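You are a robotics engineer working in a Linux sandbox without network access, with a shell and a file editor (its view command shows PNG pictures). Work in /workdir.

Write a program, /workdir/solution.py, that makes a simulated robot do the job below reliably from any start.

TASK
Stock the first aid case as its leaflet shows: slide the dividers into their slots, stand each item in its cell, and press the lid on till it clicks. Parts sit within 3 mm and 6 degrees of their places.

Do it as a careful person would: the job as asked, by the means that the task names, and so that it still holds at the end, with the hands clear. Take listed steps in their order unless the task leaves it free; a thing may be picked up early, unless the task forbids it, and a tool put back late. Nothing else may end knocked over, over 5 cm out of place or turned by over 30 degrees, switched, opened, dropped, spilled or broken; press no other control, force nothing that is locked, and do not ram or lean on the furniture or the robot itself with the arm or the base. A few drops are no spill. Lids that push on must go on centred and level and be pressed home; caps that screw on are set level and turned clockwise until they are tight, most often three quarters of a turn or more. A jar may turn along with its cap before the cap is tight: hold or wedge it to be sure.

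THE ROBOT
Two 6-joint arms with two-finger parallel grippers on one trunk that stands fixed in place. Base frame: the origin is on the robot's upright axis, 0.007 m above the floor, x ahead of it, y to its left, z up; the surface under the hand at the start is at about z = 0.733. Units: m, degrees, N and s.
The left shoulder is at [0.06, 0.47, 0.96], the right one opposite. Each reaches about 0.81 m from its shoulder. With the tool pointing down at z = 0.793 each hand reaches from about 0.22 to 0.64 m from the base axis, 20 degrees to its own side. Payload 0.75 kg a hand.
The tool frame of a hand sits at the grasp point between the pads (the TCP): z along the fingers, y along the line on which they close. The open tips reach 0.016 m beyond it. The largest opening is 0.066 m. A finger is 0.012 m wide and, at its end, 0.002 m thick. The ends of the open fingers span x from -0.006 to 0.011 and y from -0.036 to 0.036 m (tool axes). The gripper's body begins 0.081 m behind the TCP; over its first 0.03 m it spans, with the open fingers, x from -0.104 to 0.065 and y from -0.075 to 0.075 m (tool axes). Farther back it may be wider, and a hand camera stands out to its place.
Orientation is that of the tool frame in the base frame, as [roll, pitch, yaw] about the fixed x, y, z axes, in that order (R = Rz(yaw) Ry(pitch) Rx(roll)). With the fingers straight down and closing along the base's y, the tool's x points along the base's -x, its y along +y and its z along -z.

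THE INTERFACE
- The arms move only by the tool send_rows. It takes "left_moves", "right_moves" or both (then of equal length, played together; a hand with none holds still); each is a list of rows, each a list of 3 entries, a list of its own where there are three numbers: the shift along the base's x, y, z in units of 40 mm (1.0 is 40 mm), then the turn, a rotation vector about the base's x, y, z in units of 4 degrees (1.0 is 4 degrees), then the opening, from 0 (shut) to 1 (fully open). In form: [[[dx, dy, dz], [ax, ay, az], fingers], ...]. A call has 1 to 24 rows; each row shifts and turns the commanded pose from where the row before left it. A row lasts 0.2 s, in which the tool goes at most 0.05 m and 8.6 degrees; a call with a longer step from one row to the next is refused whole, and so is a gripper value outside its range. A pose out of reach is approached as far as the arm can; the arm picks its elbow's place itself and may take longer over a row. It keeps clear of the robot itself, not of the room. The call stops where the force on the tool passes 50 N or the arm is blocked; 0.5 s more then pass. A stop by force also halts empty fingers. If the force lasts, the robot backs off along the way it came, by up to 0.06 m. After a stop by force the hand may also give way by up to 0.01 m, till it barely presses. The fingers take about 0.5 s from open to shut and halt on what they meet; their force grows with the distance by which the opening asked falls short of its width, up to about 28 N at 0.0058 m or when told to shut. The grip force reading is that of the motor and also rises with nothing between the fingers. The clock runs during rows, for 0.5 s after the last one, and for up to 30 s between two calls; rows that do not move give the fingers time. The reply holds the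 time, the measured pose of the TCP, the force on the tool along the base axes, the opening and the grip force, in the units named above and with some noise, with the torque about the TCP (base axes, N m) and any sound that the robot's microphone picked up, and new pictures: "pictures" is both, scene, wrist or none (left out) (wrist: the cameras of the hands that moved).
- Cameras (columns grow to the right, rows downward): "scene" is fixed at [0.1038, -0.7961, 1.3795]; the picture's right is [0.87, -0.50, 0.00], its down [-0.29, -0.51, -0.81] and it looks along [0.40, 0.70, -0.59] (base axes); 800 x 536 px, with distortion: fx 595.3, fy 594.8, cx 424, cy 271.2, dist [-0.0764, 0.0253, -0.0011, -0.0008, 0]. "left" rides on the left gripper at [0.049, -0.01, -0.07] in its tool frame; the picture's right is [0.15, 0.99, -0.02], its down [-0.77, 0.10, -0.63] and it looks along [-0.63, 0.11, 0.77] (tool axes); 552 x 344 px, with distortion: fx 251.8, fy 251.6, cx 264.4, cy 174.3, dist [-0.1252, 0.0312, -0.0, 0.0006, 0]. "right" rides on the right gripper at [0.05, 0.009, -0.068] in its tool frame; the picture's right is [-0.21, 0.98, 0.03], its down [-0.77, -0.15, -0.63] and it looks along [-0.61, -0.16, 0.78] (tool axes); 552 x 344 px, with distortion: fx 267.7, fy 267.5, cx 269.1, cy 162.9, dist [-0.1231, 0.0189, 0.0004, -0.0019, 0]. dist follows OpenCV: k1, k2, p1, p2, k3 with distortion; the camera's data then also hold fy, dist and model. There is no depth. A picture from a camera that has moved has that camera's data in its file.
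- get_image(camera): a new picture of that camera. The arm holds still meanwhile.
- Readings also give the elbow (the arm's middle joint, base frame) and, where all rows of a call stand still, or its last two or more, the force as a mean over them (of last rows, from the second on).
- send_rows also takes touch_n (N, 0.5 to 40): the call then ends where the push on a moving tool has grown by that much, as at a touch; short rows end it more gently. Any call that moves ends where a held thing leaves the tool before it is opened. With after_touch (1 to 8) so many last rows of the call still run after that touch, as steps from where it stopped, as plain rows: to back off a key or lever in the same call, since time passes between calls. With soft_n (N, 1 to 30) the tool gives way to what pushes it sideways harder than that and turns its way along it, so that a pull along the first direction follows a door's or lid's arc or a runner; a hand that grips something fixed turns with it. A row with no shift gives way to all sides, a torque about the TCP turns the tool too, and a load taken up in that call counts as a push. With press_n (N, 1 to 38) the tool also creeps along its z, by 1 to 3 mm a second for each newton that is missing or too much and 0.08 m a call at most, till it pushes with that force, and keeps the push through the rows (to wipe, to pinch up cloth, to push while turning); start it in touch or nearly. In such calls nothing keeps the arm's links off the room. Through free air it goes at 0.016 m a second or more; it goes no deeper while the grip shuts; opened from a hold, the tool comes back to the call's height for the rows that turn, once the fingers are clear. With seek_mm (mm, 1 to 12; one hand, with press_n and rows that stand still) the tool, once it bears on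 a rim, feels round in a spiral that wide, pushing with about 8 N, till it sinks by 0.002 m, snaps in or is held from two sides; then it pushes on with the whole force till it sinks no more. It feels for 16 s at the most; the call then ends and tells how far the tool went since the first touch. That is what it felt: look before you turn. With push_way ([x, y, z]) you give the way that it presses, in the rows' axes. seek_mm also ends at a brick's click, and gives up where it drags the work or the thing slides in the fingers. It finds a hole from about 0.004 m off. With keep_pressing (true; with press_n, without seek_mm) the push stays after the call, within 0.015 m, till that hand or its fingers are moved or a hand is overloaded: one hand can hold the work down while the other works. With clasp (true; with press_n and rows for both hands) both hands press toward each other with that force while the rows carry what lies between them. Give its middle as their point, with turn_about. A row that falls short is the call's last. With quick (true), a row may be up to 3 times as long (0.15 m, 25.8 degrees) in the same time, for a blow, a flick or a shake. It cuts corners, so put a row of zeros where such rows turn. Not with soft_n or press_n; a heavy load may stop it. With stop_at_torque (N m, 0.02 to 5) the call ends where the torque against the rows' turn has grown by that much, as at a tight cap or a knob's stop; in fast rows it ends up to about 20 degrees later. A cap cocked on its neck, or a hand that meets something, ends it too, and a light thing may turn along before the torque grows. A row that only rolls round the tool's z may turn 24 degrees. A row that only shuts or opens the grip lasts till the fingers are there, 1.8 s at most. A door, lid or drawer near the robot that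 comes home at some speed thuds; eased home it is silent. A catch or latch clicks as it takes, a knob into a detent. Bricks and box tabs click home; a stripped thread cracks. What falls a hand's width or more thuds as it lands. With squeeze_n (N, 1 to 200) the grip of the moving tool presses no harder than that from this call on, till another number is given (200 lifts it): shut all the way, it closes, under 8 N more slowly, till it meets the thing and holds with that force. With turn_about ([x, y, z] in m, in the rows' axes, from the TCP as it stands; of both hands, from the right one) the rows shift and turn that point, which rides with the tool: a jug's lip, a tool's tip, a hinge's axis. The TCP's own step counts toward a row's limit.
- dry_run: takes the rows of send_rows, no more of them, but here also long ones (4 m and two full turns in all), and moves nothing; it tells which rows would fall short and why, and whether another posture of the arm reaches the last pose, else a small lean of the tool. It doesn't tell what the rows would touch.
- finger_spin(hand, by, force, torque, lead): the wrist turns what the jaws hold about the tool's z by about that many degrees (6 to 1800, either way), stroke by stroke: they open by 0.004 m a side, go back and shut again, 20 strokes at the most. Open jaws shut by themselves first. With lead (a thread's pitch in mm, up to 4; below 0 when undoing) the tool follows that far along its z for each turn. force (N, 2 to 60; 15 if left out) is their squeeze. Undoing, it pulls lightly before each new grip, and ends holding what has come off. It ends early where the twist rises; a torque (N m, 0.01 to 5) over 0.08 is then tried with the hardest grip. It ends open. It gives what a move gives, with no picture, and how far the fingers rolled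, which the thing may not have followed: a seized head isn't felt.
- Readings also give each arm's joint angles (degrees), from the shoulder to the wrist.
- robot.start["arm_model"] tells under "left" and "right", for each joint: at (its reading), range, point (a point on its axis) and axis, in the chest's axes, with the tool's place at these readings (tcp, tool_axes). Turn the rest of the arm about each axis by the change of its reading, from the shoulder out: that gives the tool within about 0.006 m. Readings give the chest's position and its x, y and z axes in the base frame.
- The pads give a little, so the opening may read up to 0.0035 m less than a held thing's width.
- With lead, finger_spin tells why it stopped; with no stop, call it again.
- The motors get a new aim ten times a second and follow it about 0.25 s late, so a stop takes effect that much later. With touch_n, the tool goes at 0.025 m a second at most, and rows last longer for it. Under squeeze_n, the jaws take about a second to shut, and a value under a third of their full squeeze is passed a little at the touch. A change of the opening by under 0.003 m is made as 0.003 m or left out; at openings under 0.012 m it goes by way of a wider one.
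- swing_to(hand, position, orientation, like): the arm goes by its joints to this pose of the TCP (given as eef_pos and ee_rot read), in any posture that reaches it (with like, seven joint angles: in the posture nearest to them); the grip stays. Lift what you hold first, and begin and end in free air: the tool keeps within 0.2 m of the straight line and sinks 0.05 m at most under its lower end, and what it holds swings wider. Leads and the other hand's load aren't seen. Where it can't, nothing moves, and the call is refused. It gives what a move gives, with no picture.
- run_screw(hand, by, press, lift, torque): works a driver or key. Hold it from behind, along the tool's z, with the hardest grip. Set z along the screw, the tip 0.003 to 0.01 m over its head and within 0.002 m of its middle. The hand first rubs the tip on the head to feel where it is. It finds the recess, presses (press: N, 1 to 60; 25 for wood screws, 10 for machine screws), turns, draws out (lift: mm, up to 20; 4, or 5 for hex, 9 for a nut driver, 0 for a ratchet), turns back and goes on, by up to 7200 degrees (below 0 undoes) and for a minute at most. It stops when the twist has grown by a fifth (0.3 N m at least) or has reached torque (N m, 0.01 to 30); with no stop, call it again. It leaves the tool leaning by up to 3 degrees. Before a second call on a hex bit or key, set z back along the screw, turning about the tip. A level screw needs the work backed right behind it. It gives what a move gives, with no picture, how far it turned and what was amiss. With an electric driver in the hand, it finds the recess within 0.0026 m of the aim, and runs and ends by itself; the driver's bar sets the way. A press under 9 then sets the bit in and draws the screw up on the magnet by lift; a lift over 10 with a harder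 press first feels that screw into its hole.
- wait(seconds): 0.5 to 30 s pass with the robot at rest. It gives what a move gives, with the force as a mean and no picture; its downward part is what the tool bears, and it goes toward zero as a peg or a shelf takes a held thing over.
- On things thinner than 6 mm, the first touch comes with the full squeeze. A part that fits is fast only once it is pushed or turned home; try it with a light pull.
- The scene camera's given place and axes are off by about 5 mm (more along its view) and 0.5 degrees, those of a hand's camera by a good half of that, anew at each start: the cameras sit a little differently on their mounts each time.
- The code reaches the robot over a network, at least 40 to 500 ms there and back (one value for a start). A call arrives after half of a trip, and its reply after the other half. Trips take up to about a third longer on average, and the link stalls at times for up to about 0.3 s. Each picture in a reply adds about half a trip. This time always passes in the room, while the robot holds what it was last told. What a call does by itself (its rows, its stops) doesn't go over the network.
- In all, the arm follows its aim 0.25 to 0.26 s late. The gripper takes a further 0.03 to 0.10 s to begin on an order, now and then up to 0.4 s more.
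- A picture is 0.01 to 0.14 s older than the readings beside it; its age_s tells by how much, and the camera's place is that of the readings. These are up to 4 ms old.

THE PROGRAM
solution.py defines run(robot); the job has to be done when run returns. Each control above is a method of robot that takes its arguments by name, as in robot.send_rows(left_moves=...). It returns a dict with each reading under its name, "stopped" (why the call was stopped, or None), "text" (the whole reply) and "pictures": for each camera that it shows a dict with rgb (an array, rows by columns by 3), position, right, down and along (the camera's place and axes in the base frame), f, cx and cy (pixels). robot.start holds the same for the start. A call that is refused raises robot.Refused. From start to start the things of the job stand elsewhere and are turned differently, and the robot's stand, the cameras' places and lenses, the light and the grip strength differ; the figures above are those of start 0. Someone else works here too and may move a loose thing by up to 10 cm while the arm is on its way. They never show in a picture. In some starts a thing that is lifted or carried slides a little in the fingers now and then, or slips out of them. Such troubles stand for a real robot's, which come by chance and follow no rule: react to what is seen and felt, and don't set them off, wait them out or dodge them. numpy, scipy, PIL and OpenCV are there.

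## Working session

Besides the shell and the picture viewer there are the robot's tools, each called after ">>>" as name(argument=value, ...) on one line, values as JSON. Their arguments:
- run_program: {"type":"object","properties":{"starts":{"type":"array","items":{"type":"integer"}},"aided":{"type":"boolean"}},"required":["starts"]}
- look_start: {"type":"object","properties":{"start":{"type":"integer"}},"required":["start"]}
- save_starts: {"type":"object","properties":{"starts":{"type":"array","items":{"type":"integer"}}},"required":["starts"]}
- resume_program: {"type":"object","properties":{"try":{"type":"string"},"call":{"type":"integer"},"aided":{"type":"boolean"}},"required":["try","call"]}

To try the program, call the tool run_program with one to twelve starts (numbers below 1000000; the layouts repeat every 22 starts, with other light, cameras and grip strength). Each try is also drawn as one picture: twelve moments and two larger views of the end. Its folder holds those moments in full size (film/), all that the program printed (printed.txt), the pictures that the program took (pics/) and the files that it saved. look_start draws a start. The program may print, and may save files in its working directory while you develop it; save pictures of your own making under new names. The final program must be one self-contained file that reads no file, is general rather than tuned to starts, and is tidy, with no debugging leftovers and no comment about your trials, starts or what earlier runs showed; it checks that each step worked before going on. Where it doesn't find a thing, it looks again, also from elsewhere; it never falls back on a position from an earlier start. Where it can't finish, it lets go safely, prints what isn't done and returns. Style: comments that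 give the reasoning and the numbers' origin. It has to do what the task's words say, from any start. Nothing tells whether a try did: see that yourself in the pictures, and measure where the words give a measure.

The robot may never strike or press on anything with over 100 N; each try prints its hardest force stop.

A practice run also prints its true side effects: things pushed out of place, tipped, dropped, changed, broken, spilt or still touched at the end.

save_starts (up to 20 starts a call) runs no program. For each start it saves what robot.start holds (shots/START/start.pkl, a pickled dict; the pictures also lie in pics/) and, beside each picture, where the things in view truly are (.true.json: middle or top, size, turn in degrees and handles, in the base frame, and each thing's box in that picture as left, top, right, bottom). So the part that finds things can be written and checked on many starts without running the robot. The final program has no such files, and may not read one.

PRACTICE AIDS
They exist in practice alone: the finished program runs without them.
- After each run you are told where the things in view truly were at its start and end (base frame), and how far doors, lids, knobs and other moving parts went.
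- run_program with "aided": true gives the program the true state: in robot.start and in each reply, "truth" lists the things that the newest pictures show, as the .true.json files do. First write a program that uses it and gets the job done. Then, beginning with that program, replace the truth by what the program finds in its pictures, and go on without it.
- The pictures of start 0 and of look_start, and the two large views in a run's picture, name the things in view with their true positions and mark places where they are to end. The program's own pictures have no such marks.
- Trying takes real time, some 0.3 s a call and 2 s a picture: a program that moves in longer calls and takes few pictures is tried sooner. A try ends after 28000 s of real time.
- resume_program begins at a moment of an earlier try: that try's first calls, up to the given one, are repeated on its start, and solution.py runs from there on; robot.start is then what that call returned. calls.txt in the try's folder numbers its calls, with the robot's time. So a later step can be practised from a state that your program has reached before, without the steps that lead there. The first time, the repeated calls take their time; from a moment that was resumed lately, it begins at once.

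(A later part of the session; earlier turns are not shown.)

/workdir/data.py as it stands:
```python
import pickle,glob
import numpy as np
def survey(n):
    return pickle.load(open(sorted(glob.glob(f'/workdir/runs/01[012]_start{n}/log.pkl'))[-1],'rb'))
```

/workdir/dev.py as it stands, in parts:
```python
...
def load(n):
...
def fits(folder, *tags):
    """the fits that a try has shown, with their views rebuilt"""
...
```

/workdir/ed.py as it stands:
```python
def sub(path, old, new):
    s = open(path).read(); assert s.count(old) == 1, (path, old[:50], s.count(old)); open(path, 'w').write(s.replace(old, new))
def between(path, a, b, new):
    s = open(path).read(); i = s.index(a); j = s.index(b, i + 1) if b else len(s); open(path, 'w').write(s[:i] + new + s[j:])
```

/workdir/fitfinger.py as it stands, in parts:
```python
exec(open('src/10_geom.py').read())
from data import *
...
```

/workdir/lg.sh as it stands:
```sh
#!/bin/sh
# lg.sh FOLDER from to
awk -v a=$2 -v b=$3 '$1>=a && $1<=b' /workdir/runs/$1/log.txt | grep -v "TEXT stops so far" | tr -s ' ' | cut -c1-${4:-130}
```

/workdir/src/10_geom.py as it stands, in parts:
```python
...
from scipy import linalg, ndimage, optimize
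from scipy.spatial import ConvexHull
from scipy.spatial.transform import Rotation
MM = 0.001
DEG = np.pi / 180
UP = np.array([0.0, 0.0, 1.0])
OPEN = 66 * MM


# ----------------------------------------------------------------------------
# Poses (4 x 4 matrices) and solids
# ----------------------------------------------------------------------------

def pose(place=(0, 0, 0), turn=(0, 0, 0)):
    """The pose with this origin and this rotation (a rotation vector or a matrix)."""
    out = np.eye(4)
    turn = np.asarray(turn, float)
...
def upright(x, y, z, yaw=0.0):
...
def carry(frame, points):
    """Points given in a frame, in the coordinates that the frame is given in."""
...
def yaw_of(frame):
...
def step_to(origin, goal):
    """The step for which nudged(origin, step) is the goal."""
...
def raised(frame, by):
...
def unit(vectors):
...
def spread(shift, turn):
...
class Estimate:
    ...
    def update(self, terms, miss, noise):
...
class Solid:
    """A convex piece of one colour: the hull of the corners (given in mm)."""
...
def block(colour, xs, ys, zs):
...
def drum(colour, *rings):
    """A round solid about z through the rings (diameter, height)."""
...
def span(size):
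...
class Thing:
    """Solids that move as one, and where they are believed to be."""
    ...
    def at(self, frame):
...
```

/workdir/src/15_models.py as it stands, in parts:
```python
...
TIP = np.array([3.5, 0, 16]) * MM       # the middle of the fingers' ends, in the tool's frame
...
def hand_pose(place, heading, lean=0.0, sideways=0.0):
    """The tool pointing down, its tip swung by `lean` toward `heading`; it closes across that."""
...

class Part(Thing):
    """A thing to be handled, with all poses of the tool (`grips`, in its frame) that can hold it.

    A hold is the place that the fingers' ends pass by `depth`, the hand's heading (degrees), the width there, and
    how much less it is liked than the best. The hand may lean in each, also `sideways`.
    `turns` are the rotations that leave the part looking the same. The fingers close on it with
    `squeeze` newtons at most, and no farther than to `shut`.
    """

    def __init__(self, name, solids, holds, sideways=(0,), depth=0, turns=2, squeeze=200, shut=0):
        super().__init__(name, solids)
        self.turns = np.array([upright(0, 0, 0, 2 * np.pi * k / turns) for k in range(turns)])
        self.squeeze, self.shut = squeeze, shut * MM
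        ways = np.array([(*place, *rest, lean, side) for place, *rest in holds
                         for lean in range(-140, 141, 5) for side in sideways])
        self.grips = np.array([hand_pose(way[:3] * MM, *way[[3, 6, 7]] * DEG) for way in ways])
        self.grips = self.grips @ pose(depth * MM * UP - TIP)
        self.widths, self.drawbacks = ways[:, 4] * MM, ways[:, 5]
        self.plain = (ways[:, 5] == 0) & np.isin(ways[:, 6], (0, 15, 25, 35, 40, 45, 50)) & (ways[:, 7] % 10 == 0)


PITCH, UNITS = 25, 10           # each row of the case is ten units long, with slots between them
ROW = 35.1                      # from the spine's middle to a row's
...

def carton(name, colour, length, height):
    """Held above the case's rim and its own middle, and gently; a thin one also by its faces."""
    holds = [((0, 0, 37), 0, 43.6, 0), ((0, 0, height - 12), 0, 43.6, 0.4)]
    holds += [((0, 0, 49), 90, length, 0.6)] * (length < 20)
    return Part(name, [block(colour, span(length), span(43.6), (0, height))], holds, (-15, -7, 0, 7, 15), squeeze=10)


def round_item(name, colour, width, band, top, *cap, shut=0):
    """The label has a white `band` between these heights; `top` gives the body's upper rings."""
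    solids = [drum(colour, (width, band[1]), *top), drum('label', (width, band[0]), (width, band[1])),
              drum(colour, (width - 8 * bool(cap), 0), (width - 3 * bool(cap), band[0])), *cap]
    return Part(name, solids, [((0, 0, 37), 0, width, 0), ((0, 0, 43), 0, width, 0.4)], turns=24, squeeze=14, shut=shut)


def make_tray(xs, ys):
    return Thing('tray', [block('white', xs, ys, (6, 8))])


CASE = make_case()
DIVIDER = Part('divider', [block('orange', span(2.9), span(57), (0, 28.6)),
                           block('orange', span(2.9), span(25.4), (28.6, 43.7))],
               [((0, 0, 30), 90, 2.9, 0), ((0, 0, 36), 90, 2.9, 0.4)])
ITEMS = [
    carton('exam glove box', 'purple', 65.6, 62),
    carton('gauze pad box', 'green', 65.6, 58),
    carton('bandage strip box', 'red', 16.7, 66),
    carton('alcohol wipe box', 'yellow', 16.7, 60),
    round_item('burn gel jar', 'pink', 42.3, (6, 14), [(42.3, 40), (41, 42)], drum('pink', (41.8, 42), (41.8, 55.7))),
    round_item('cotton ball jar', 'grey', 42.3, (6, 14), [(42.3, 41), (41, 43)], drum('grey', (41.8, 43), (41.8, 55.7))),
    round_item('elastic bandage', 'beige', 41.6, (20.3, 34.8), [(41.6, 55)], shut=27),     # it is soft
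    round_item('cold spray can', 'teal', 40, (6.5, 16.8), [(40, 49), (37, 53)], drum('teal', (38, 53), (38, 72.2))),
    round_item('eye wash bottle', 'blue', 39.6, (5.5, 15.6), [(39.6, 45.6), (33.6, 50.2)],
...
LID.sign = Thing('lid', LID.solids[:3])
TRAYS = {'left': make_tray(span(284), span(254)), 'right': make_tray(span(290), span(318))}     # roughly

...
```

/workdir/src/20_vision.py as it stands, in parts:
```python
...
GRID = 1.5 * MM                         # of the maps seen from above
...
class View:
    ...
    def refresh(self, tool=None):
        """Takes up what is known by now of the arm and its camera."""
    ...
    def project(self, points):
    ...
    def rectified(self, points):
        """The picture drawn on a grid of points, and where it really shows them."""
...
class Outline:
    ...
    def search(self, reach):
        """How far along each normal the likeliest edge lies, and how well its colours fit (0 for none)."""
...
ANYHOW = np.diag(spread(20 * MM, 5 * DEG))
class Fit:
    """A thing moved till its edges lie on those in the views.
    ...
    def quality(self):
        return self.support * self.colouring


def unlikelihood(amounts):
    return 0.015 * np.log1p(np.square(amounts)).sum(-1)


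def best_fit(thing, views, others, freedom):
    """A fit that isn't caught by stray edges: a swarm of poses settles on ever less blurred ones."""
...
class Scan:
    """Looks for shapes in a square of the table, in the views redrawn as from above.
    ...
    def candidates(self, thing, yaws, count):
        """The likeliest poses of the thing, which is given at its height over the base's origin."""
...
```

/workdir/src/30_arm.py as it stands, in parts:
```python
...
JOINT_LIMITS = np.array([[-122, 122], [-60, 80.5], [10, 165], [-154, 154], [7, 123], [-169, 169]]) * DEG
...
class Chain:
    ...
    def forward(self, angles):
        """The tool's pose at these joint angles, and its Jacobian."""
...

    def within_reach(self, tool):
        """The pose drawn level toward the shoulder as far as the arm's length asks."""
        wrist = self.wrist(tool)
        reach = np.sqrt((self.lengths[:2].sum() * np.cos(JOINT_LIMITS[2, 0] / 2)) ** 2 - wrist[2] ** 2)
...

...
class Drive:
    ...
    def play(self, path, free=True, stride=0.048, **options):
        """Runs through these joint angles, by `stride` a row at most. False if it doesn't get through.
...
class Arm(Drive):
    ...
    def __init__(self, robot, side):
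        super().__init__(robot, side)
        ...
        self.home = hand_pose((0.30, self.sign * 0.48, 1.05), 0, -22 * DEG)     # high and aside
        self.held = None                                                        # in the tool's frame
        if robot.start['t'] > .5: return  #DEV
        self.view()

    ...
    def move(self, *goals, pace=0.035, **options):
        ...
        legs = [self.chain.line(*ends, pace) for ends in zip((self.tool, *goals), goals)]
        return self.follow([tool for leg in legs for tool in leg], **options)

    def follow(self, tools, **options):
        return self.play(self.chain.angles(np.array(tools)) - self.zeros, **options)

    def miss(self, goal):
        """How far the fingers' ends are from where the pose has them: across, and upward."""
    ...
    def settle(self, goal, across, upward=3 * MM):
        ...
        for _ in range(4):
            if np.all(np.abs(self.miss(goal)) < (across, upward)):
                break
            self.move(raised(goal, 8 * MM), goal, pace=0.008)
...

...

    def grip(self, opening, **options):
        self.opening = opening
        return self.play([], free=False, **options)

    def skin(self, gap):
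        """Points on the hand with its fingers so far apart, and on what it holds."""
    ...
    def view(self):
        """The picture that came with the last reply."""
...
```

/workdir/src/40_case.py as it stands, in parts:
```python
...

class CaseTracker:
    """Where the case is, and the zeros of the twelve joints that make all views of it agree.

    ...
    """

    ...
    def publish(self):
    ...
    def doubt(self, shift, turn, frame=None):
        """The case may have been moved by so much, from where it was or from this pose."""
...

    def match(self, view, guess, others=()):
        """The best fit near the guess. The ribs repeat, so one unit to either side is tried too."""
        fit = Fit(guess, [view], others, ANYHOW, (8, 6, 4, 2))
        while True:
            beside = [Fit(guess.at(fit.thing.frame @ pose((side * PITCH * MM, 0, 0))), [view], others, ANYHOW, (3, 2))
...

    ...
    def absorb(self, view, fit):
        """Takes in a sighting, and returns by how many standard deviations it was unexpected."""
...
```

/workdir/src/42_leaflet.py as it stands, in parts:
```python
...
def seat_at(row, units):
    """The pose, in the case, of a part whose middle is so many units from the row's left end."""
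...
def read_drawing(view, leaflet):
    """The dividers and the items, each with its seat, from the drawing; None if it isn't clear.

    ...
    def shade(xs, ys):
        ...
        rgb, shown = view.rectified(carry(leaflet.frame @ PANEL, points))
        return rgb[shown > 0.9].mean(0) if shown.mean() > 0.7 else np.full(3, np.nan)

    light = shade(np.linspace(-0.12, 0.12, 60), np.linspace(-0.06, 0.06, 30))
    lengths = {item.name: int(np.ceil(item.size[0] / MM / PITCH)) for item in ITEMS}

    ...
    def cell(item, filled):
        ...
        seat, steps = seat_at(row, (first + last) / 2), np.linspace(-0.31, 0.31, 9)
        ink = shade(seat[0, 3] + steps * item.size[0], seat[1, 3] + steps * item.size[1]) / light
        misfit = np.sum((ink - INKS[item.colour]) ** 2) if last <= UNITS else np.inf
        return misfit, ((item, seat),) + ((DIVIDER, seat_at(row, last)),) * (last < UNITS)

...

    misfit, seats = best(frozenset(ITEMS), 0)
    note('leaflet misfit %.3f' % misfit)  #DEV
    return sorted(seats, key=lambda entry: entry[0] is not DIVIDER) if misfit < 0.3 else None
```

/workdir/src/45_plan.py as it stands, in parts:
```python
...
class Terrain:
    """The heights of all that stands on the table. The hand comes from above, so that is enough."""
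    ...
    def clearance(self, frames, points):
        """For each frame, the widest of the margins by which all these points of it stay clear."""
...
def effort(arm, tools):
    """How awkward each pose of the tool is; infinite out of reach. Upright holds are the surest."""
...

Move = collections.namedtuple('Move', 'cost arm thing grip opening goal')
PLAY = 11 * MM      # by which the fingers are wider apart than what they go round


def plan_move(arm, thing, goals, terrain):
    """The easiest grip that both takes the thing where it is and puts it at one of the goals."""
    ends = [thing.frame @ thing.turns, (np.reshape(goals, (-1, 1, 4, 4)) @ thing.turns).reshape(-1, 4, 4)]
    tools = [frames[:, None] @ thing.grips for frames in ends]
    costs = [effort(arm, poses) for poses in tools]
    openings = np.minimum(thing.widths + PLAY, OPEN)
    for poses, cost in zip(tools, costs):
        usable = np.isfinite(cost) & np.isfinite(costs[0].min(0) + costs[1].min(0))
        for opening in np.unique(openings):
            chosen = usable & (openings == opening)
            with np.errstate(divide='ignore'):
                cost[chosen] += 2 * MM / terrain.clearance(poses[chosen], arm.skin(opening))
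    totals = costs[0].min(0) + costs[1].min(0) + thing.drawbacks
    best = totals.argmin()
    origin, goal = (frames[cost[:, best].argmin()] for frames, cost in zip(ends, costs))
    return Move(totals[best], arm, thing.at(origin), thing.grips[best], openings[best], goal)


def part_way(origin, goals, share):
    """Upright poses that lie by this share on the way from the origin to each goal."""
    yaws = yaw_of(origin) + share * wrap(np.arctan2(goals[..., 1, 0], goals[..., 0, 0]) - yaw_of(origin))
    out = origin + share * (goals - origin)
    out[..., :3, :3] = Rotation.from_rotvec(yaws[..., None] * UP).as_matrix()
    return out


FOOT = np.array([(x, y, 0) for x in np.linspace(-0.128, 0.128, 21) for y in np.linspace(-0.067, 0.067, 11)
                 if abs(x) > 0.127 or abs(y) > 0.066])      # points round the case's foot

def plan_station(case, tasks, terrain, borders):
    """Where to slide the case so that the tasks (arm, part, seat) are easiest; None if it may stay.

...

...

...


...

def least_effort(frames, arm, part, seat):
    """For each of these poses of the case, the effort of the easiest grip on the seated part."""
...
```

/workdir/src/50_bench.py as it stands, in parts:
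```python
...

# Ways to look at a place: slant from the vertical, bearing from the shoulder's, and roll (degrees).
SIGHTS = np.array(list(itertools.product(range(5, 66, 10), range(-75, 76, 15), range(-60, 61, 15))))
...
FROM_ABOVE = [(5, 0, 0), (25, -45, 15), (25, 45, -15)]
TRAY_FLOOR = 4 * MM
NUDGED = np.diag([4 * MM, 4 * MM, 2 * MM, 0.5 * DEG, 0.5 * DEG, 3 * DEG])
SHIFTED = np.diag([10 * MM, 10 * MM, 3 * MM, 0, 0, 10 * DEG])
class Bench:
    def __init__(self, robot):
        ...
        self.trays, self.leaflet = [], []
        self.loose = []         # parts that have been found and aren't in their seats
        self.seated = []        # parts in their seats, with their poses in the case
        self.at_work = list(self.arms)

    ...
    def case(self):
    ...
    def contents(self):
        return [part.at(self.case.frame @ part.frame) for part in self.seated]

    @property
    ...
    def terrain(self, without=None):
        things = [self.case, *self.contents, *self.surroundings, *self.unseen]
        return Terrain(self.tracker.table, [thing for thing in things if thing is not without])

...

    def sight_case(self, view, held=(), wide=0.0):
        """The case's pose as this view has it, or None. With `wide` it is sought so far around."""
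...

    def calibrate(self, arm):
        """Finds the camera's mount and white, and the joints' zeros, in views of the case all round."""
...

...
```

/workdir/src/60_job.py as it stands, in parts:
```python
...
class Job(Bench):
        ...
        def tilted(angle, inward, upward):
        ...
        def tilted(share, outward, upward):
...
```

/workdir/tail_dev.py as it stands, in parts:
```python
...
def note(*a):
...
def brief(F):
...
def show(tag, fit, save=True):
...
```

```bash
cd /workdir; ./lg.sh 022_start1 412 470 120 | grep -v -E "truth|settle|surprise|feel" | head -70; python3 -c "
import json;d=json.load(open('shots/0/pics/000_scene.true.json'));print(str(d)[:700])" 2>&1 | tail -2
```

```text
414 fit before (650.3 -201.0 746.2 y91.9 t0.6) s0.69 c1.00 n200
414 shift [-2.8 -1.2 4.2 -0.2 0.6 -0. ]
420 MISHAP the fingers met something at the lid
423 fit lid (657.0 -198.7 746.0 y92.7 t0.0) s0.60 c1.00 n640
423 take lid right (657.0 -198.7 746.0 y92.7 t0.0) cost 5.1 tip [ 0. -6. 69.6] axis [ 0. -50. -86.6]
424 fit before (655.5 -199.0 746.5 y92.1 t0.7) s0.72 c1.00 n197
424 shift [-1.5 -0.4 0.5 -0.3 0.6 -0.6]
428 MISHAP the fingers met something at the lid
431 fit lid (659.9 -197.5 746.6 y92.6 t0.0) s0.63 c1.00 n629
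431 take lid right (659.9 -197.5 746.6 y92.6 t0.0) cost 5.1 tip [ 0. -6. 69.6] axis [ 0. -50. -86.6]
432 fit before (659.3 -197.5 746.6 y92.3 t0.7) s0.70 c1.00 n199
432 shift [-0.6 -0.1 -0. -0.3 0.6 -0.4]
436 gap 17.1 33.3
438 fit held (450.8 75.3 835.0 y140.2 t1.2) s0.68 c1.00 n142
438 in hand [ 0.1 -0.6 -0.6 -0.2 -0.4 0.2] [66, 68, 59, 62, 57, 55, 66, 61, 58, 66]
438 fit case (456.4 79.1 742.8 y-40.0 t2.0) s0.70 c1.00 n189
439 fit held (457.7 78.8 833.0 y140.1 t0.5) s0.69 c1.00 n146
439 in hand [ 0.1 -0. -0. -0. 0. 0. ] [68, 63, 62, 66, 63, 55, 66, 57, 55, 69]
439 fit near (456.0 78.5 743.7 y-40.0 t0.4) s0.72 c1.00 n189
441 lid [-0.6 1.3 29.9 0.6 0.1 0.3] [17.6, 24.7, -3.8]
442 lid [ 2.1 3.7 15.5 -2.5 1.8 0. ] [11.6, 17.3, -4.9]
443 lid [ 1.9 1.5 7. -3.2 1.7 -0. ] [3.1, 5.1, 5.9]
444 lid [-0.2 -0.5 4.9 -2.9 1.4 -0.3] [-10.3, -13.7, 1.9]
445 lid [-0.5 -1.8 0.9 -0.3 0. 0.3] [-10.2, -14.6, 4.1]
446 lid [-0.3 -2.3 0.8 -0.4 0. 0.1] [1.4, 1.4, 7.7]
447 press 12 [ -9.1 -12.9 7.8] [451.8 81.1 854.4]
448 TEXT heard: snap
448 press 22 [-1.1 -0.4 20.2] [451.4 80.6 852.9]
449 rest [-0.1 0.3 -0.5 -0.2 0. -0. ] [-3.0, -4.4, -2.8]
453 fit case (454.2 77.4 743.1 y-39.9 t0.4) s0.51 c1.00 n263
{'time_s': 0.0, 'things': [{'name': 'first aid case', 'centre': [0.492, 0.014, 0.751], 'size': [0.264, 0.142, 0.036], 'yaw': -85.0, 'tilt': 0, 'foot_top_z': [0.733, 0.769], 'box': [321, 209, 461, 311]}, {'name': 'case divider', 'centre': [0.328, -0.207, 0.759], 'size': [0.003, 0.057, 0.044], 'yaw': -82.0, 'tilt': 0, 'foot_top_z': [0.737, 0.781], 'box': [339, 342, 373, 374]}, {'name': 'case divider', 'centre': [0.338, -0.269, 0.759], 'size': [0.003, 0.057, 0.044], 'yaw': 93.0, 'tilt': 0, 'foot_top_z': [0.737, 0.781], 'box': [362, 366, 399, 398]}, {'name': 'case divider', 'centre': [0.34, -0.345, 0.759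], 'size': [0.003, 0.057, 0.044], 'yaw': 95.0, 'tilt': 0, 'foot_top_z': [0.737, 0.781], 'box'
```

```bash
cd /workdir && python3 -c "
import json,glob
ks=set();tk=set()
for f in glob.glob('shots/*/pics/*.true.json')[:60]+glob.glob('start0/pics/*.json'):
    d=json.load(open(f)); ks|=set(d)
    for t in d.get('things',[]): tk|=set(t)
print(ks,tk)"; grep -h -A1 "SEAT" runs/02[12]_start*/log.txt | grep truth | grep -v divider | tr -s ' ' | sed 's/\[ /[/g' | python3 -c "
import sys,re,numpy as np
R=[]
for l in sys.stdin:
    a=re.findall(r'\[(.*?)\]',l); t,m=(np.array(x.split(),float) for x in a); n=l.split()[2]
    if np.abs(t-m).max()<8: R.append((n,t[0]-round(t[0]/12.5)*12.5,abs(t[1])-35.1,t[1]-np.sign(t[1])*35.1,*(m-t)))
for n in sorted({r[0] for r in R}):
    A=np.array([r[1:] for r in R if r[0]==n]); print(n,len(A),A.mean(0).round(1),A.std(0).round(1))
"
```

```text
{'dist', 'along', 'time_s', 'things', 'position', 'fy', 'right', 'model', 'age_s', 'cx', 'cy', 'down', 'f'} {'tilt', 'foot_top_z', 'corners', 'top_z', 'box', 'name', 'centre', 'yaw', 'size'}
bandage 7 [-0.6 -0.1  0.1 -0.4  0.4 -0.3] [0.5 1.1 1.1 0.5 0.4 0.2]
burn 7 [ 0.5  0.3 -0.3 -0.2  0.6  0. ] [0.8 0.5 0.5 0.5 0.5 0.2]
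elastic 4 [-0.5  0.8 -0.8 -0.3  1.7 -0.9] [0.5 1.3 1.3 1.3 1.6 1.7]
exam 9 [-1.2  0.2  0.2  0.5  0.  -0.4] [1.7 0.8 0.8 0.6 0.9 0.4]
eye 7 [-0.6  0.2 -0.2  0.1  0.7 -0.2] [1.2 0.8 0.8 0.6 0.4 0.3]
gauze 6 [-0.3 -0.   0.  -0.2  0.3 -0.3] [0.9 0.5 0.5 0.3 0.4 0.3]
iodine 9 [-0.9 -0.6 -0.6 -0.3  0.1  0. ] [0.8 1.3 1.3 0.7 0.5 0.1]
```

```bash
cd /workdir && export OMP_NUM_THREADS=1 OPENBLAS_NUM_THREADS=1; cat > t_face.py <<'E'
from dev import *
import json
S=collections.defaultdict(set)
for f in glob.glob('shots/*/pics/*scene.true.json'):
    for t in json.load(open(f))['things']: S[t['name']].add(tuple(np.round(np.array(t['size'])*1000).astype(int).tolist()))
for k,v in S.items(): print(k,len(v),sorted(v)[0],sorted(v)[-1])
best={}
for fo in ['022_start1','022_start60','022_start61','022_start63','022_start64']:
    for f in fits(fo,'before','held',*[i.name for i in ITEMS[:4]]):
        if 'box' not in f.name or f.support<.7: continue
        L,W,H=f.thing.size
        for key,o,u,w in (('x',(L/2,0,H/2),(0,W,0),(0,0,-H)),('x',(-L/2,0,H/2),(0,-W,0),(0,0,-H)),('y',(0,W/2,H/2),(-L,0,0),(0,0,-H)),('y',(0,-W/2,H/2),(L,0,0),(0,0,-H)),('z',(0,0,H),(L,0,0),(0,-W,0))):
            u,w=np.array(u),np.array(w); n=f.frame[:3,:3]@unit(np.cross(w,u)); g=np.linspace(-.04,.04,160)
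            P=carry(f.frame,o+g[None,:,None]*unit(u)+g[:,None,None]*unit(w))
            for v in f.views:
                d=v.eye-carry(f.frame,o); im,sh=v.rectified(P); sc=(n@unit(d))**2/np.linalg.norm(d)*sh.mean()**4*(n@d>0)
                if sc>best.get((f.name,key),(0,))[0]: best[f.name,key]=(sc,im)
cv2.imwrite('v/a.png',np.vstack([np.hstack([best[i.name,k][1] for i in ITEMS[:4]]) for k in 'xyz'])[...,::-1])
E
python3 t_face.py 2>&1 | tail -20
```

```text
Traceback (most recent call last):
  File "/workdir/t_face.py", line 5, in <module>
    for t in json.load(open(f))['things']: S[t['name']].add(tuple(np.round(np.array(t['size'])*1000).astype(int).tolist()))
                                                                                    ~^^^^^^^^
KeyError: 'size'
```

```bash
cd /workdir && export OMP_NUM_THREADS=1 OPENBLAS_NUM_THREADS=1; sed -i "s/t\['size'\]/t.get('size',[0])/" t_face.py; python3 t_face.py 2>&1 | tail -20
```

```text
[ WARN:0@4.062] global loadsave.cpp:1063 imwrite_ Unsupported depth image for selected encoder is fallbacked to CV_8U.
first aid case 1 (264, 142, 36) (264, 142, 36)
case divider 1 (3, 57, 44) (3, 57, 44)
eye wash bottle 1 (40, 40, 68) (40, 40, 68)
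burn gel jar 1 (42, 42, 56) (42, 42, 56)
bandage strip box 1 (17, 44, 66) (17, 44, 66)
gauze pad box 1 (66, 44, 58) (66, 44, 58)
elastic bandage 1 (0,) (0,)
exam glove box 1 (66, 44, 62) (66, 44, 62)
iodine bottle 1 (39, 39, 70) (39, 39, 70)
```

View /workdir/v/a.png

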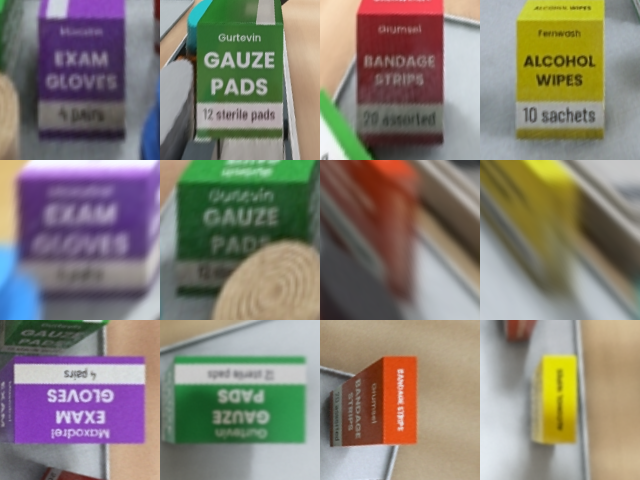

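```bash
cd /workdir && export OMP_NUM_THREADS=1 OPENBLAS_NUM_THREADS=1; cp -r src /tmp/src_022; python3 - <<'E'
from ed import *
p='src/10_geom.py'
sub(p,"from scipy.spatial import ConvexHull","from scipy.sparse import csgraph\nfrom scipy.spatial import ConvexHull")
sub(p,'''OPEN = 66 * MM
''','''OPEN = 66 * MM


class Stuck(Exception):
    """The job can't be finished."""


class Mishap(Stuck):
    """A step went wrong, but may be tried again."""
''')
p='src/15_models.py'
between(p,"class Part(Thing)","PITCH, UNITS",'''PLAY = 11 * MM      # by which the fingers are wider apart than what they go round


class Part(Thing):
    """A thing to be handled, with all poses of the tool (`grips`, in its frame) that can hold it.

    A hold is the place that the fingers' ends pass by `depth`, the hand's heading (degrees), the
    width there, and how much less it is liked than the best. The hand may lean in each, also
    `sideways`. `turns` are the rotations that leave the part looking the same, and `falls` the
    axes about which it can topple. It is held with `squeeze` newtons at most.
    """

    def __init__(self, name, solids, holds, sideways=(0,), depth=0, turns=2, falls='', squeeze=200):
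        super().__init__(name, solids)
        self.kind = self.squeezed = self
        self.squeeze = squeeze
        self.turns = np.array([upright(0, 0, 0, 2 * np.pi * k / turns) for k in range(turns)])
        self.rests = [np.eye(4)]
        for axis in falls:
            turn = pose(turn=np.eye(3)['xy'.index(axis)] * 90 * DEG)
            corners = carry(turn, self.corners)
            self.rests.append(pose(-corners.min(0) - np.ptp(corners, axis=0) * [0.5, 0.5, 0]) @ turn)
        ways = np.array([(*place, *rest, lean, side) for place, *rest in holds
                         for lean in range(-140, 141, 5) for side in sideways])
        self.grips = np.array([hand_pose(way[:3] * MM, *way[[3, 6, 7]] * DEG) for way in ways])
        self.grips = self.grips @ pose(depth * MM * UP - TIP)
        self.widths, self.drawbacks = ways[:, 4] * MM, ways[:, 5]
        self.plain = (ways[:, 5] == 0) & np.isin(ways[:, 6], (0, 15, 25, 35, 40, 45, 50)) & (ways[:, 7] % 10 == 0)


''')
between(p,"def carton(","def make_tray",'''def carton(name, colour, length, height):
    """Held above the case's rim and its own middle, gently enough for card; a thin one also by its faces."""
    holds = [((0, 0, 37), 0, 43.6, 0), ((0, 0, height - 12), 0, 43.6, 0.4)]
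    holds += [((0, 0, 49), 90, length, 0.6)] * (length < 20)
    solids = [block(shade, span(length), span(43.6), np.multiply(zs, height))
              for shade, zs in ((colour, (0.3, 1)), ('label', (0.1, 0.3)), (colour, (0, 0.1)))]
    return Part(name, solids, holds, (-15, -7, 0, 7, 15), falls='xy', squeeze=5)


def round_item(name, colour, width, band, top, *cap, squeeze=7):
    """The label has a white `band` between these heights; `top` gives the body's upper rings."""
    solids = [drum(colour, (width, band[1]), *top), drum('label', (width, band[0]), (width, band[1])),
              drum(colour, (width - 8 * bool(cap), 0), (width - 3 * bool(cap), band[0])), *cap]
    holds = [((0, 0, 37), 0, width, 0), ((0, 0, 43), 0, width, 0.4)]
    return Part(name, solids, holds, turns=24, falls='y', squeeze=squeeze)


def make_bandage():
    """The roll is so soft that even the lightest grip leaves it oval."""
    roll = round_item('elastic bandage', 'beige', 41.6, (20.3, 34.8), [(41.6, 55)], squeeze=1.3)
    roll.squeezed = copy.copy(roll)
    Thing.__init__(roll.squeezed, roll.name,
                   [Solid(solid.colour, solid.corners * [1.02, 0.8, 1] / MM) for solid in roll.solids])
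    return roll


''')
sub(p,"[((0, 0, 30), 90, 2.9, 0), ((0, 0, 36), 90, 2.9, 0.4)])","[((0, 0, 30), 90, 2.9, 0), ((0, 0, 36), 90, 2.9, 0.4), ((0, 0, 37), 0, 25.4, 4)], falls='y')")
sub(p,"    round_item('elastic bandage', 'beige', 41.6, (20.3, 34.8), [(41.6, 55)], shut=27),     # it is soft\n","    make_bandage(),\n")
E
for t in before held after; do echo $t; python3 t_best.py $t 022 2>&1 | grep -v -E "divider|lid|spray|bottle|bot|wash|jar|cotton" | tail -12; done
cat > t_band.py <<'E'
from dev import *
ims=[]
for fo in [f.split('/')[1] for f in sorted(glob.glob('runs/02[0-3]*/fits.pkl'))]:
    for f in fits(fo,'held','after'):
        if 'elastic' in f.name and f.support>.4:
            v=f.views[0]; c=v.project(f.thing.middle); r=.045*250/np.linalg.norm(v.eye-f.thing.middle)
            im=cv2.resize(cv2.getRectSubPix(v.raw[...,::-1].copy(),(int(2*r),)*2,tuple(map(float,c))),(200,200)); cv2.putText(im,fo[:3]+fo[9:]+' %d g%.0f'%(f.call,v.gap/MM),(2,12),0,.4,(0,0,255)); ims.append(im)
ims=ims[:18]; ims+=[ims[0]*0]*(-len(ims)%6); cv2.imwrite('v/a.png',np.vstack([np.hstack(ims[i:i+6]) for i in range(0,len(ims),6)]))
E
python3 t_band.py 2>&1 | tail -3
```

```text
before
0221 237 exam glove m 0.45->0.63 s 0.59->0.82 d4.4 [ 1.4  0.5  1.3  0.3  0.3 -0.4]
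02263 264 alcohol wi m 0.76->0.77 s 0.84->0.85 d1.7 [ 2.1  1.4  1.3 -0.1 -0.1  0.6]
02269 204 exam glove m 0.62->0.47 s 0.78->0.58 d3.5 [-3.4 -3.1  3.4  0.1 -0.1  0.1]
02269 268 alcohol wi m 0.44->0.46 s 0.49->0.51 d1.9 [ 1.3 -0.9  0.1  0.  -0.3  0.2]
107 mean merit 0.688 0.692 time 0.04
held
0221 317 alcohol wi m 0.44->0.56 s 0.63->0.65 d3.6 [-3.2 -0.1  1.8 -0.4  5.2  0. ]
02261 360 elastic ba m 0.23->0.28 s 0.41->0.41 d2.1 [ 0.2 -0.5 -3.4 -1.   0.2 -0. ]
02263 323 bandage st m 0.52->0.58 s 0.63->0.63 d4.0 [-0.4  0.7 -2.7  1.5  5.8  0.9]
02263 324 bandage st m 0.49->0.52 s 0.61->0.63 d3.8 [-2.9 -0.   2.3  0.7  5.9  1. ]
02263 340 gauze pad  m 0.31->0.39 s 0.45->0.56 d5.5 [  8.5  -1.1  -0.   -0.5 -10.1  -1.2]
02263 344 gauze pad  m 0.13->0.13 s 0.26->0.29 d4.0 [-2.7  0.8 -1.3  0.9  1.8  2.2]
02263 345 gauze pad  m 0.12->0.18 s 0.23->0.30 d3.5 [-3.7 -0.1  0.5  0.5  0.8  0.9]
02263 352 gauze pad  m 0.15->0.21 s 0.21->0.37 d1.8 [ 2.2  0.8 -2.7  1.7 -3.2 -2.2]
02263 353 gauze pad  m 0.12->0.14 s 0.19->0.22 d6.0 [-0.9  0.1  2.1  0.3 -3.7  0.4]
02264 359 elastic ba m 0.09->0.12 s 0.17->0.21 d7.5 [ 3.9 -1.1  5.1 -1.6 -0.1  0.3]
02264 360 elastic ba m 0.22->0.23 s 0.31->0.29 d11.0 [-8.2 -1.1  2.8 -1.3 11.3  0.2]
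226 mean merit 0.585 0.594 time 0.03
after
02261 369 elastic ba m 0.35->0.35 s 0.52->0.52 d8.4 [-0.5 -4.5  0.1  0.4  0.4 -0.3]
02264 368 elastic ba m 0.16->0.21 s 0.27->0.38 d3.6 [ 4.9 -4.5  0.2  0.4  0.2 -0.4]
02269 219 exam glove m 0.55->0.56 s 0.66->0.66 d1.9 [-2.2  2.4 -0.2  0.1  0.   0.7]
99 mean merit 0.610 0.620 time 0.03
```

View /workdir/v/a.png

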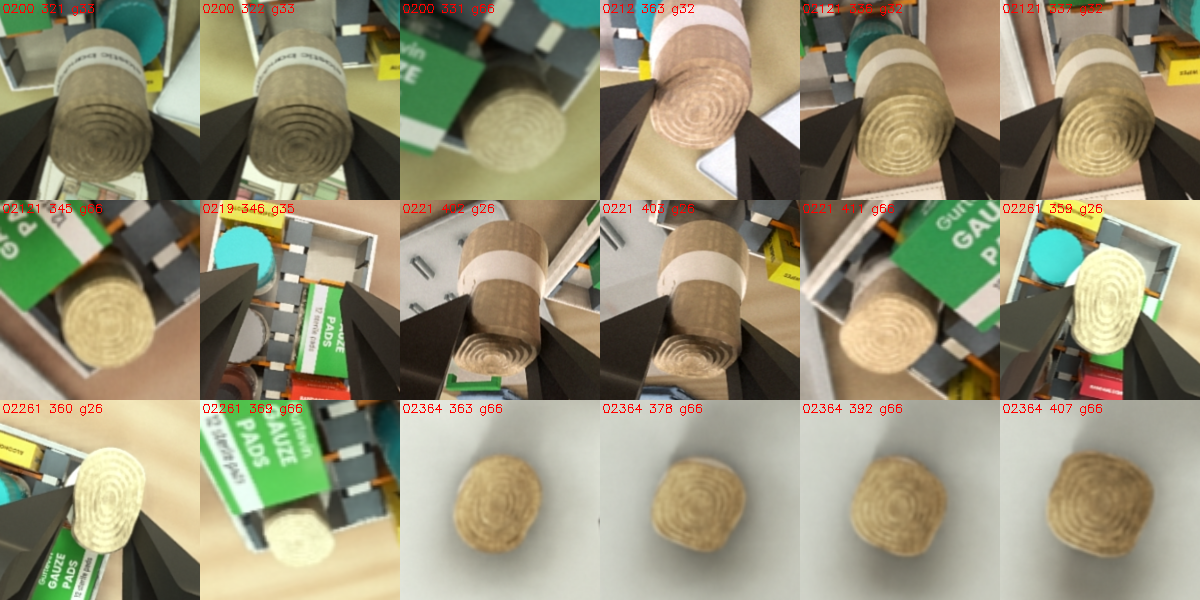

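```bash
cd /workdir && export OMP_NUM_THREADS=1 OPENBLAS_NUM_THREADS=1; python3 - <<'E'
from ed import *
p='src/15_models.py'
between(p,"def make_bandage","def make_tray",'''def make_bandage():
    """The roll is so soft that even the lightest grip leaves its top oval, by about a sixth."""
    roll = round_item('elastic bandage', 'beige', 41.6, (20.3, 34.8), [(41.6, 55)], squeeze=1.2)
    roll.squeezed = copy.copy(roll)
    Thing.__init__(roll.squeezed, roll.name, [
        Solid(solid.colour, [(x, y * (1 - z / 55 / 6), z) for x, y, z in solid.corners / MM]) for solid in roll.solids])
    return roll


''')
p='src/20_vision.py'
sub(p,'''        return self.support * self.colouring
''','''        return self.support * self.colouring

    @property
    def confirmed(self):
        """Stray edges alone give a support of 0.2 to 0.4."""
        return self.support > 0.42 and self.colouring > 0.3 and self.quality > 0.24
''')
p='src/30_arm.py'
sub(p,'''        self.held = None                                                        # in the tool's frame
''','''        self.held, self.clamp = None, 0.0       # the part in the tool's frame, and the gap when it was gripped
''')
sub(p,'''        return self.follow([tool for leg in legs for tool in leg], **options)

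    def follow(self, tools, **options):
        return self.play(self.chain.angles(np.array(tools)) - self.zeros, **options)
''','''        moved = self.play(self.chain.angles(np.concatenate(legs)) - self.zeros, **options)
        if self.held and not moved:
            self.grip(self.held.squeeze)
        if self.held and self.gap < 0.5 * self.clamp:
            name, self.held = self.held.name, None
            raise Mishap(f'the {name} has slipped from the fingers')
        return moved
''')
sub(p,'''            if np.all(np.abs(self.miss(goal)) < (across, upward)):
                break''','''            if np.all(np.abs(self.miss(goal)) < (across, upward)) or not self.chain.reaches(goal):
                break''')
sub(p,'''    def grip(self, opening, **options):
        self.opening = opening
        return self.play([], free=False, **options)
''','''    def grip(self, squeeze):
        """Under a light squeeze the fingers creep, so this waits till they stand."""
        self.opening, before = 0.0, np.inf
        while before - self.gap > 1.5 * MM:
            before = self.gap
            self.play([], free=False, squeeze_n=squeeze)

    def release(self):
        """Opens just enough to come free, and returns the part as it then stands."""
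        part, self.held = self.held, None
        self.opening = min(max(self.gap, part.widths.min() if part else 0) + PLAY, OPEN)
        self.play([], free=False)
        return part and part.at(self.tool @ part.frame)
''')
sub(p,'''    def within_reach(self, tool):''','''    def reaches(self, tool):
        angles = self.angles(tool)
        return np.all(angles == np.clip(angles, *JOINT_LIMITS.T))

    def within_reach(self, tool):''')
p='src/40_case.py'
sub(p,"fit = Fit(guess, [view], others, ANYHOW, (8, 6, 4, 2))\n        while True:","fit = Fit(best_fit(guess, [view], others, JOLTED).thing, [view], others, ANYHOW)\n        while True:")
sub(p,'''class CaseTracker:''','''JOLTED = np.diag([5 * MM, 5 * MM, 4 * MM, 0.8 * DEG, 0.8 * DEG, 2 * DEG])


class CaseTracker:''')
p='src/42_leaflet.py'
sub(p,"The dividers and the items, each with its seat, from the drawing; None if it isn't clear.","The dividers and the items, each at its seat, from the drawing; None if it isn't clear.")
sub(p,'''        return rgb[shown > 0.9].mean(0) if shown.mean() > 0.7 else np.full(3, np.nan)

    light = shade(np.linspace(-0.12, 0.12, 60), np.linspace(-0.06, 0.06, 30))
''','''        return rgb.mean((0, 1)), shown.mean()

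    light, visible = shade(np.linspace(-0.12, 0.12, 60), np.linspace(-0.06, 0.06, 30))
''')
sub(p,"seat[1, 3] + steps * item.size[1]) / light","seat[1, 3] + steps * item.size[1])[0] / light")
sub(p,"((item, seat),) + ((DIVIDER, seat_at(row, last)),) * (last < UNITS)","(item.at(seat),) + (DIVIDER.at(seat_at(row, last)),) * (last < UNITS)")
sub(p,"note('leaflet misfit %.3f' % misfit)","note('leaflet misfit %.3f' % misfit, visible)")
sub(p,"sorted(seats, key=lambda entry: entry[0] is not DIVIDER) if misfit < 0.3 else None","sorted(seats, key=lambda seat: seat.kind is not DIVIDER) if misfit < 0.3 and visible > 0.97 else None")
p='src/45_plan.py'
between(p,"Move = collections","def part_way",'''def grip_costs(arm, part, frame, terrain):
    """For each turn of the part at this pose and each grip, how awkward or cramped that is for the hand."""
    flat = np.ptp(carry(frame, part.corners)[:, 2]) < 10 * MM       # the fingers may then touch the ground
    tools = (raised(frame, 10 * MM * flat) @ part.turns)[:, None] @ part.grips
    costs = effort(arm, tools) + part.drawbacks / 2
    for width in np.unique(part.widths):
        chosen = np.isfinite(costs) & (part.widths == width)
        with np.errstate(divide='ignore'):
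            costs[chosen] += 2 * MM / terrain.clearance(tools[chosen], arm.skin(min(width + PLAY, OPEN)))
    return costs


Move = collections.namedtuple('Move', 'cost arm thing origin grip width goal last')


def plan_move(arms, thing, goal, terrain, stops=()):
    """The first move on the thing's easiest way to the goal. It may be set down at stops to change the grip."""
    frames = [thing.frame, goal, *stops]
    costs = np.array([[grip_costs(arm, thing, frame, terrain) for arm in arms] for frame in frames])
    least = costs.min(2)
    totals, nexts = csgraph.dijkstra(np.array([(row + least).min((1, 2)) for row in least]) + 3,
                                     indices=1, return_predecessors=True)
    after = max(nexts[0], 1)
    arm, grip = np.unravel_index((least[0] + least[after]).argmin(), least.shape[1:])
    origin, goal = (frames[end] @ thing.turns[costs[end, arm, :, grip].argmin()] for end in (0, after))
    return Move(totals[0], arms[arm], thing, origin, thing.grips[grip], thing.widths[grip], goal, after == 1)


def free_places(table, trays, things, borders):
    """The roomiest level places, on the trays or between them."""
    rims, room = (Terrain(0, group).distances for group in (trays, things))
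    places = np.moveaxis(np.indices(Terrain.CELLS), 0, -1) * GRID + Terrain.CORNER
    room = np.min([room, 1.5 * np.abs(rims), -1.5 * (places @ borders[:, :2].T + borders[:, 2]).max(2)], 0)
    room = np.minimum(room, 0.09) - 0.02 * places[..., 0]       # of equal ones, the nearest
    while room.max() > 0.04:
        cell = np.unravel_index(room.argmax(), room.shape)
        yield np.r_[places[cell], table + TRAY_FLOOR * (rims[cell] < 0)]
        room[np.linalg.norm(places - places[cell], axis=2) < 0.12] = 0


''')
sub(p,"so that the tasks (arm, part, seat) are easiest","so that the tasks (arm, seated part) are easiest")
between(p,"def least_effort",None,'''def least_effort(frames, arm, part):
    """For each of these poses of the case, the effort of the easiest grip on the seated part."""
    tools = (part.frame @ part.turns[::len(part.turns) // 2, None] @ part.grips[part.plain]).reshape(-1, 4, 4)
    return effort(arm, frames[:, None] @ tools).min(1)
''')
sub('src/15_models.py',"TRAYS = {","TRAY_FLOOR = 4 * MM\nTRAYS = {")

p='src/50_bench.py'
between(p,"class Stuck","# Ways to look","")
sub(p,"TRAY_FLOOR = 4 * MM\n","")
sub(p,'''        self.loose = []         # parts that have been found and aren't in their seats
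        self.seated = []        # parts in their seats, with their poses in the case
''','''        self.seats = []         # all parts as they are to sit in the case, in the order of the work
        self.seated = {}        # for each seat that is filled, the part as it sits in the case
        self.loose = []         # parts that have been found and aren't in their seats
''')
sub(p,'''for part in self.seated]
''','''for part in self.seated.values()]

    @property
    def empty_seats(self):
        return [seat for seat in self.seats if seat not in self.seated]

    @property
    def missing(self):
        return (collections.Counter(seat.kind for seat in self.empty_seats)
                - collections.Counter(thing.kind for thing in self.loose))

    @property
    def free_arms(self):
        return [arm for arm in self.arms if not arm.held]

    def hiders(self, without=None):
        return [thing for thing in (self.case, *self.contents, *self.loose) if thing is not without]
''')
sub(p,'''        things = [self.case, *self.contents, *self.surroundings, *self.unseen]
        return Terrain(self.tracker.table, [thing for thing in things if thing is not without])''','''        return Terrain(self.tracker.table, [*self.hiders(without), *self.trays, *self.leaflet, *self.unseen])''')
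between(p,"    def sight_case","    def calibrate",'''    def sight_case(self, view, wide=0.0):
        """The case's pose as this view has it, or None. With `wide` it is sought so far around."""
        others = self.hiders(self.case)
        if view.arm.held:
            others.append(view.arm.held.at(view.tool @ view.arm.held.frame))
        fit = self.tracker.match(view, self.case, others, 0.005 if wide else 0.06)
        if fit.support < 0.6 and wide:
            yaws = yaw_of(self.case.frame) + np.arange(-45, 46, 3) * DEG
            fit = max([fit, *self.tracker.search(view, 0.15 + wide, yaws, others)], key=lambda fit: fit.quality)
        show('case', fit)  #DEV
        if fit.support < 0.5 or fit.count < 80 or not wide and np.linalg.norm(fit.thing.place - self.case.place) > 0.016:
            return None
        if wide:
            self.tracker.doubt(0, 0)  #DEV
        surprise = self.tracker.absorb(view, fit)
        fit = Fit(self.case, [view], others, NUDGED, (4, 3, 2))
        note('   surprise %.1f' % surprise, brief(fit.thing.frame), 's%.2f' % fit.support)  #DEV
        return fit.thing.frame

''')
E
sed -n 1,200p src/40_case.py | sed -n 36,60p >/dev/null; grep -h "fit case" runs/022_start*/log.txt | awk '{s=substr($(NF-2),2); n=substr($NF,2); b=int(s*20)/20; c[b]++} END{for(k in c) print k,c[k]}' | sort -n | tr '\n' ';'
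```

```text
0.15 2;0.35 2;0.4 2;0.45 2;0.5 4;0.55 8;0.6 34;0.65 60;0.7 79;0.75 94;0.8 89;0.85 46;0.9 2;
```

```bash
cd /workdir && export OMP_NUM_THREADS=1 OPENBLAS_NUM_THREADS=1; python3 - <<'E'
from ed import *
p='src/40_case.py'
between(p,"    def match(",None,'''    def match(self, view, guess, others, margin=0.005):
        """The best fit near the guess. The ribs repeat, so one unit to either side is tried too."""
        fit = Fit(best_fit(guess, [view], others, JOLTED).thing, [view], others, ANYHOW, (3, 2))
        while True:
            beside = [Fit(guess.at(fit.thing.frame @ pose((side * PITCH * MM, 0, 0))), [view], others, ANYHOW, (3, 2))
                      for side in (-1, 1)]
            best = max(beside, key=lambda fit: fit.quality)
            if best.quality < fit.quality + margin:
                return fit
            fit = best

    def search(self, view, half_width, others):
        """The best fit so far around, if any; an arm not yet calibrated sees the case higher or lower."""
        scan, yaws = Scan([view], self.case.place, half_width), yaw_of(self.case.frame) + np.arange(-60, 61, 3) * DEG
        guesses = [guess for height in self.table + np.array([-14, 0, 14]) * MM
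                   for guess in scan.candidates(CASE.at(pose((0, 0, height))), yaws, 2)]
        fits = sorted((Fit(guess, [view], others, ANYHOW, (6, 4, 2)) for guess in guesses),
                      key=lambda fit: fit.quality * fit.count ** 0.5)
        return [self.match(view, fit.thing, others) for fit in fits[-1:]]

    def absorb(self, view, fit):
        """Takes in a sighting, unless it has the case off the table or tilted."""
        tool, jacobian = view.arm.chain.forward(view.angles + view.arm.zeros)
        lever = np.eye(6)
        lever[:3, 3:] = np.cross(np.eye(3), fit.thing.place - tool[:3, 3]).T
        terms = np.zeros((6, 16))
        first = 6 * self.arms.index(view.arm)
        terms[:, first:first + 6] = -lever @ jacobian
        terms[[0, 1, 2, 5], [12, 13, 14, 15]] = 1
        noise = fit.covariance + lever @ np.diag(spread(0.5 * MM, 0.15 * DEG) ** 2) @ lever.T
        miss = step_to(self.case.frame, fit.thing.frame)
        note('   surprise %.1f' % self.estimate.surprise(terms, miss, noise))  #DEV
        if self.estimate.surprise(terms, miss, noise) > 6:      # it has been moved
            self.doubt(0.05, 20 * DEG)
        if self.estimate.surprise(terms, miss, noise) > 14:
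            return False
        self.estimate.update(terms, miss, noise)
        self.publish()
        view.refresh()
        return True
''')
E
```

```text
(no output)
```

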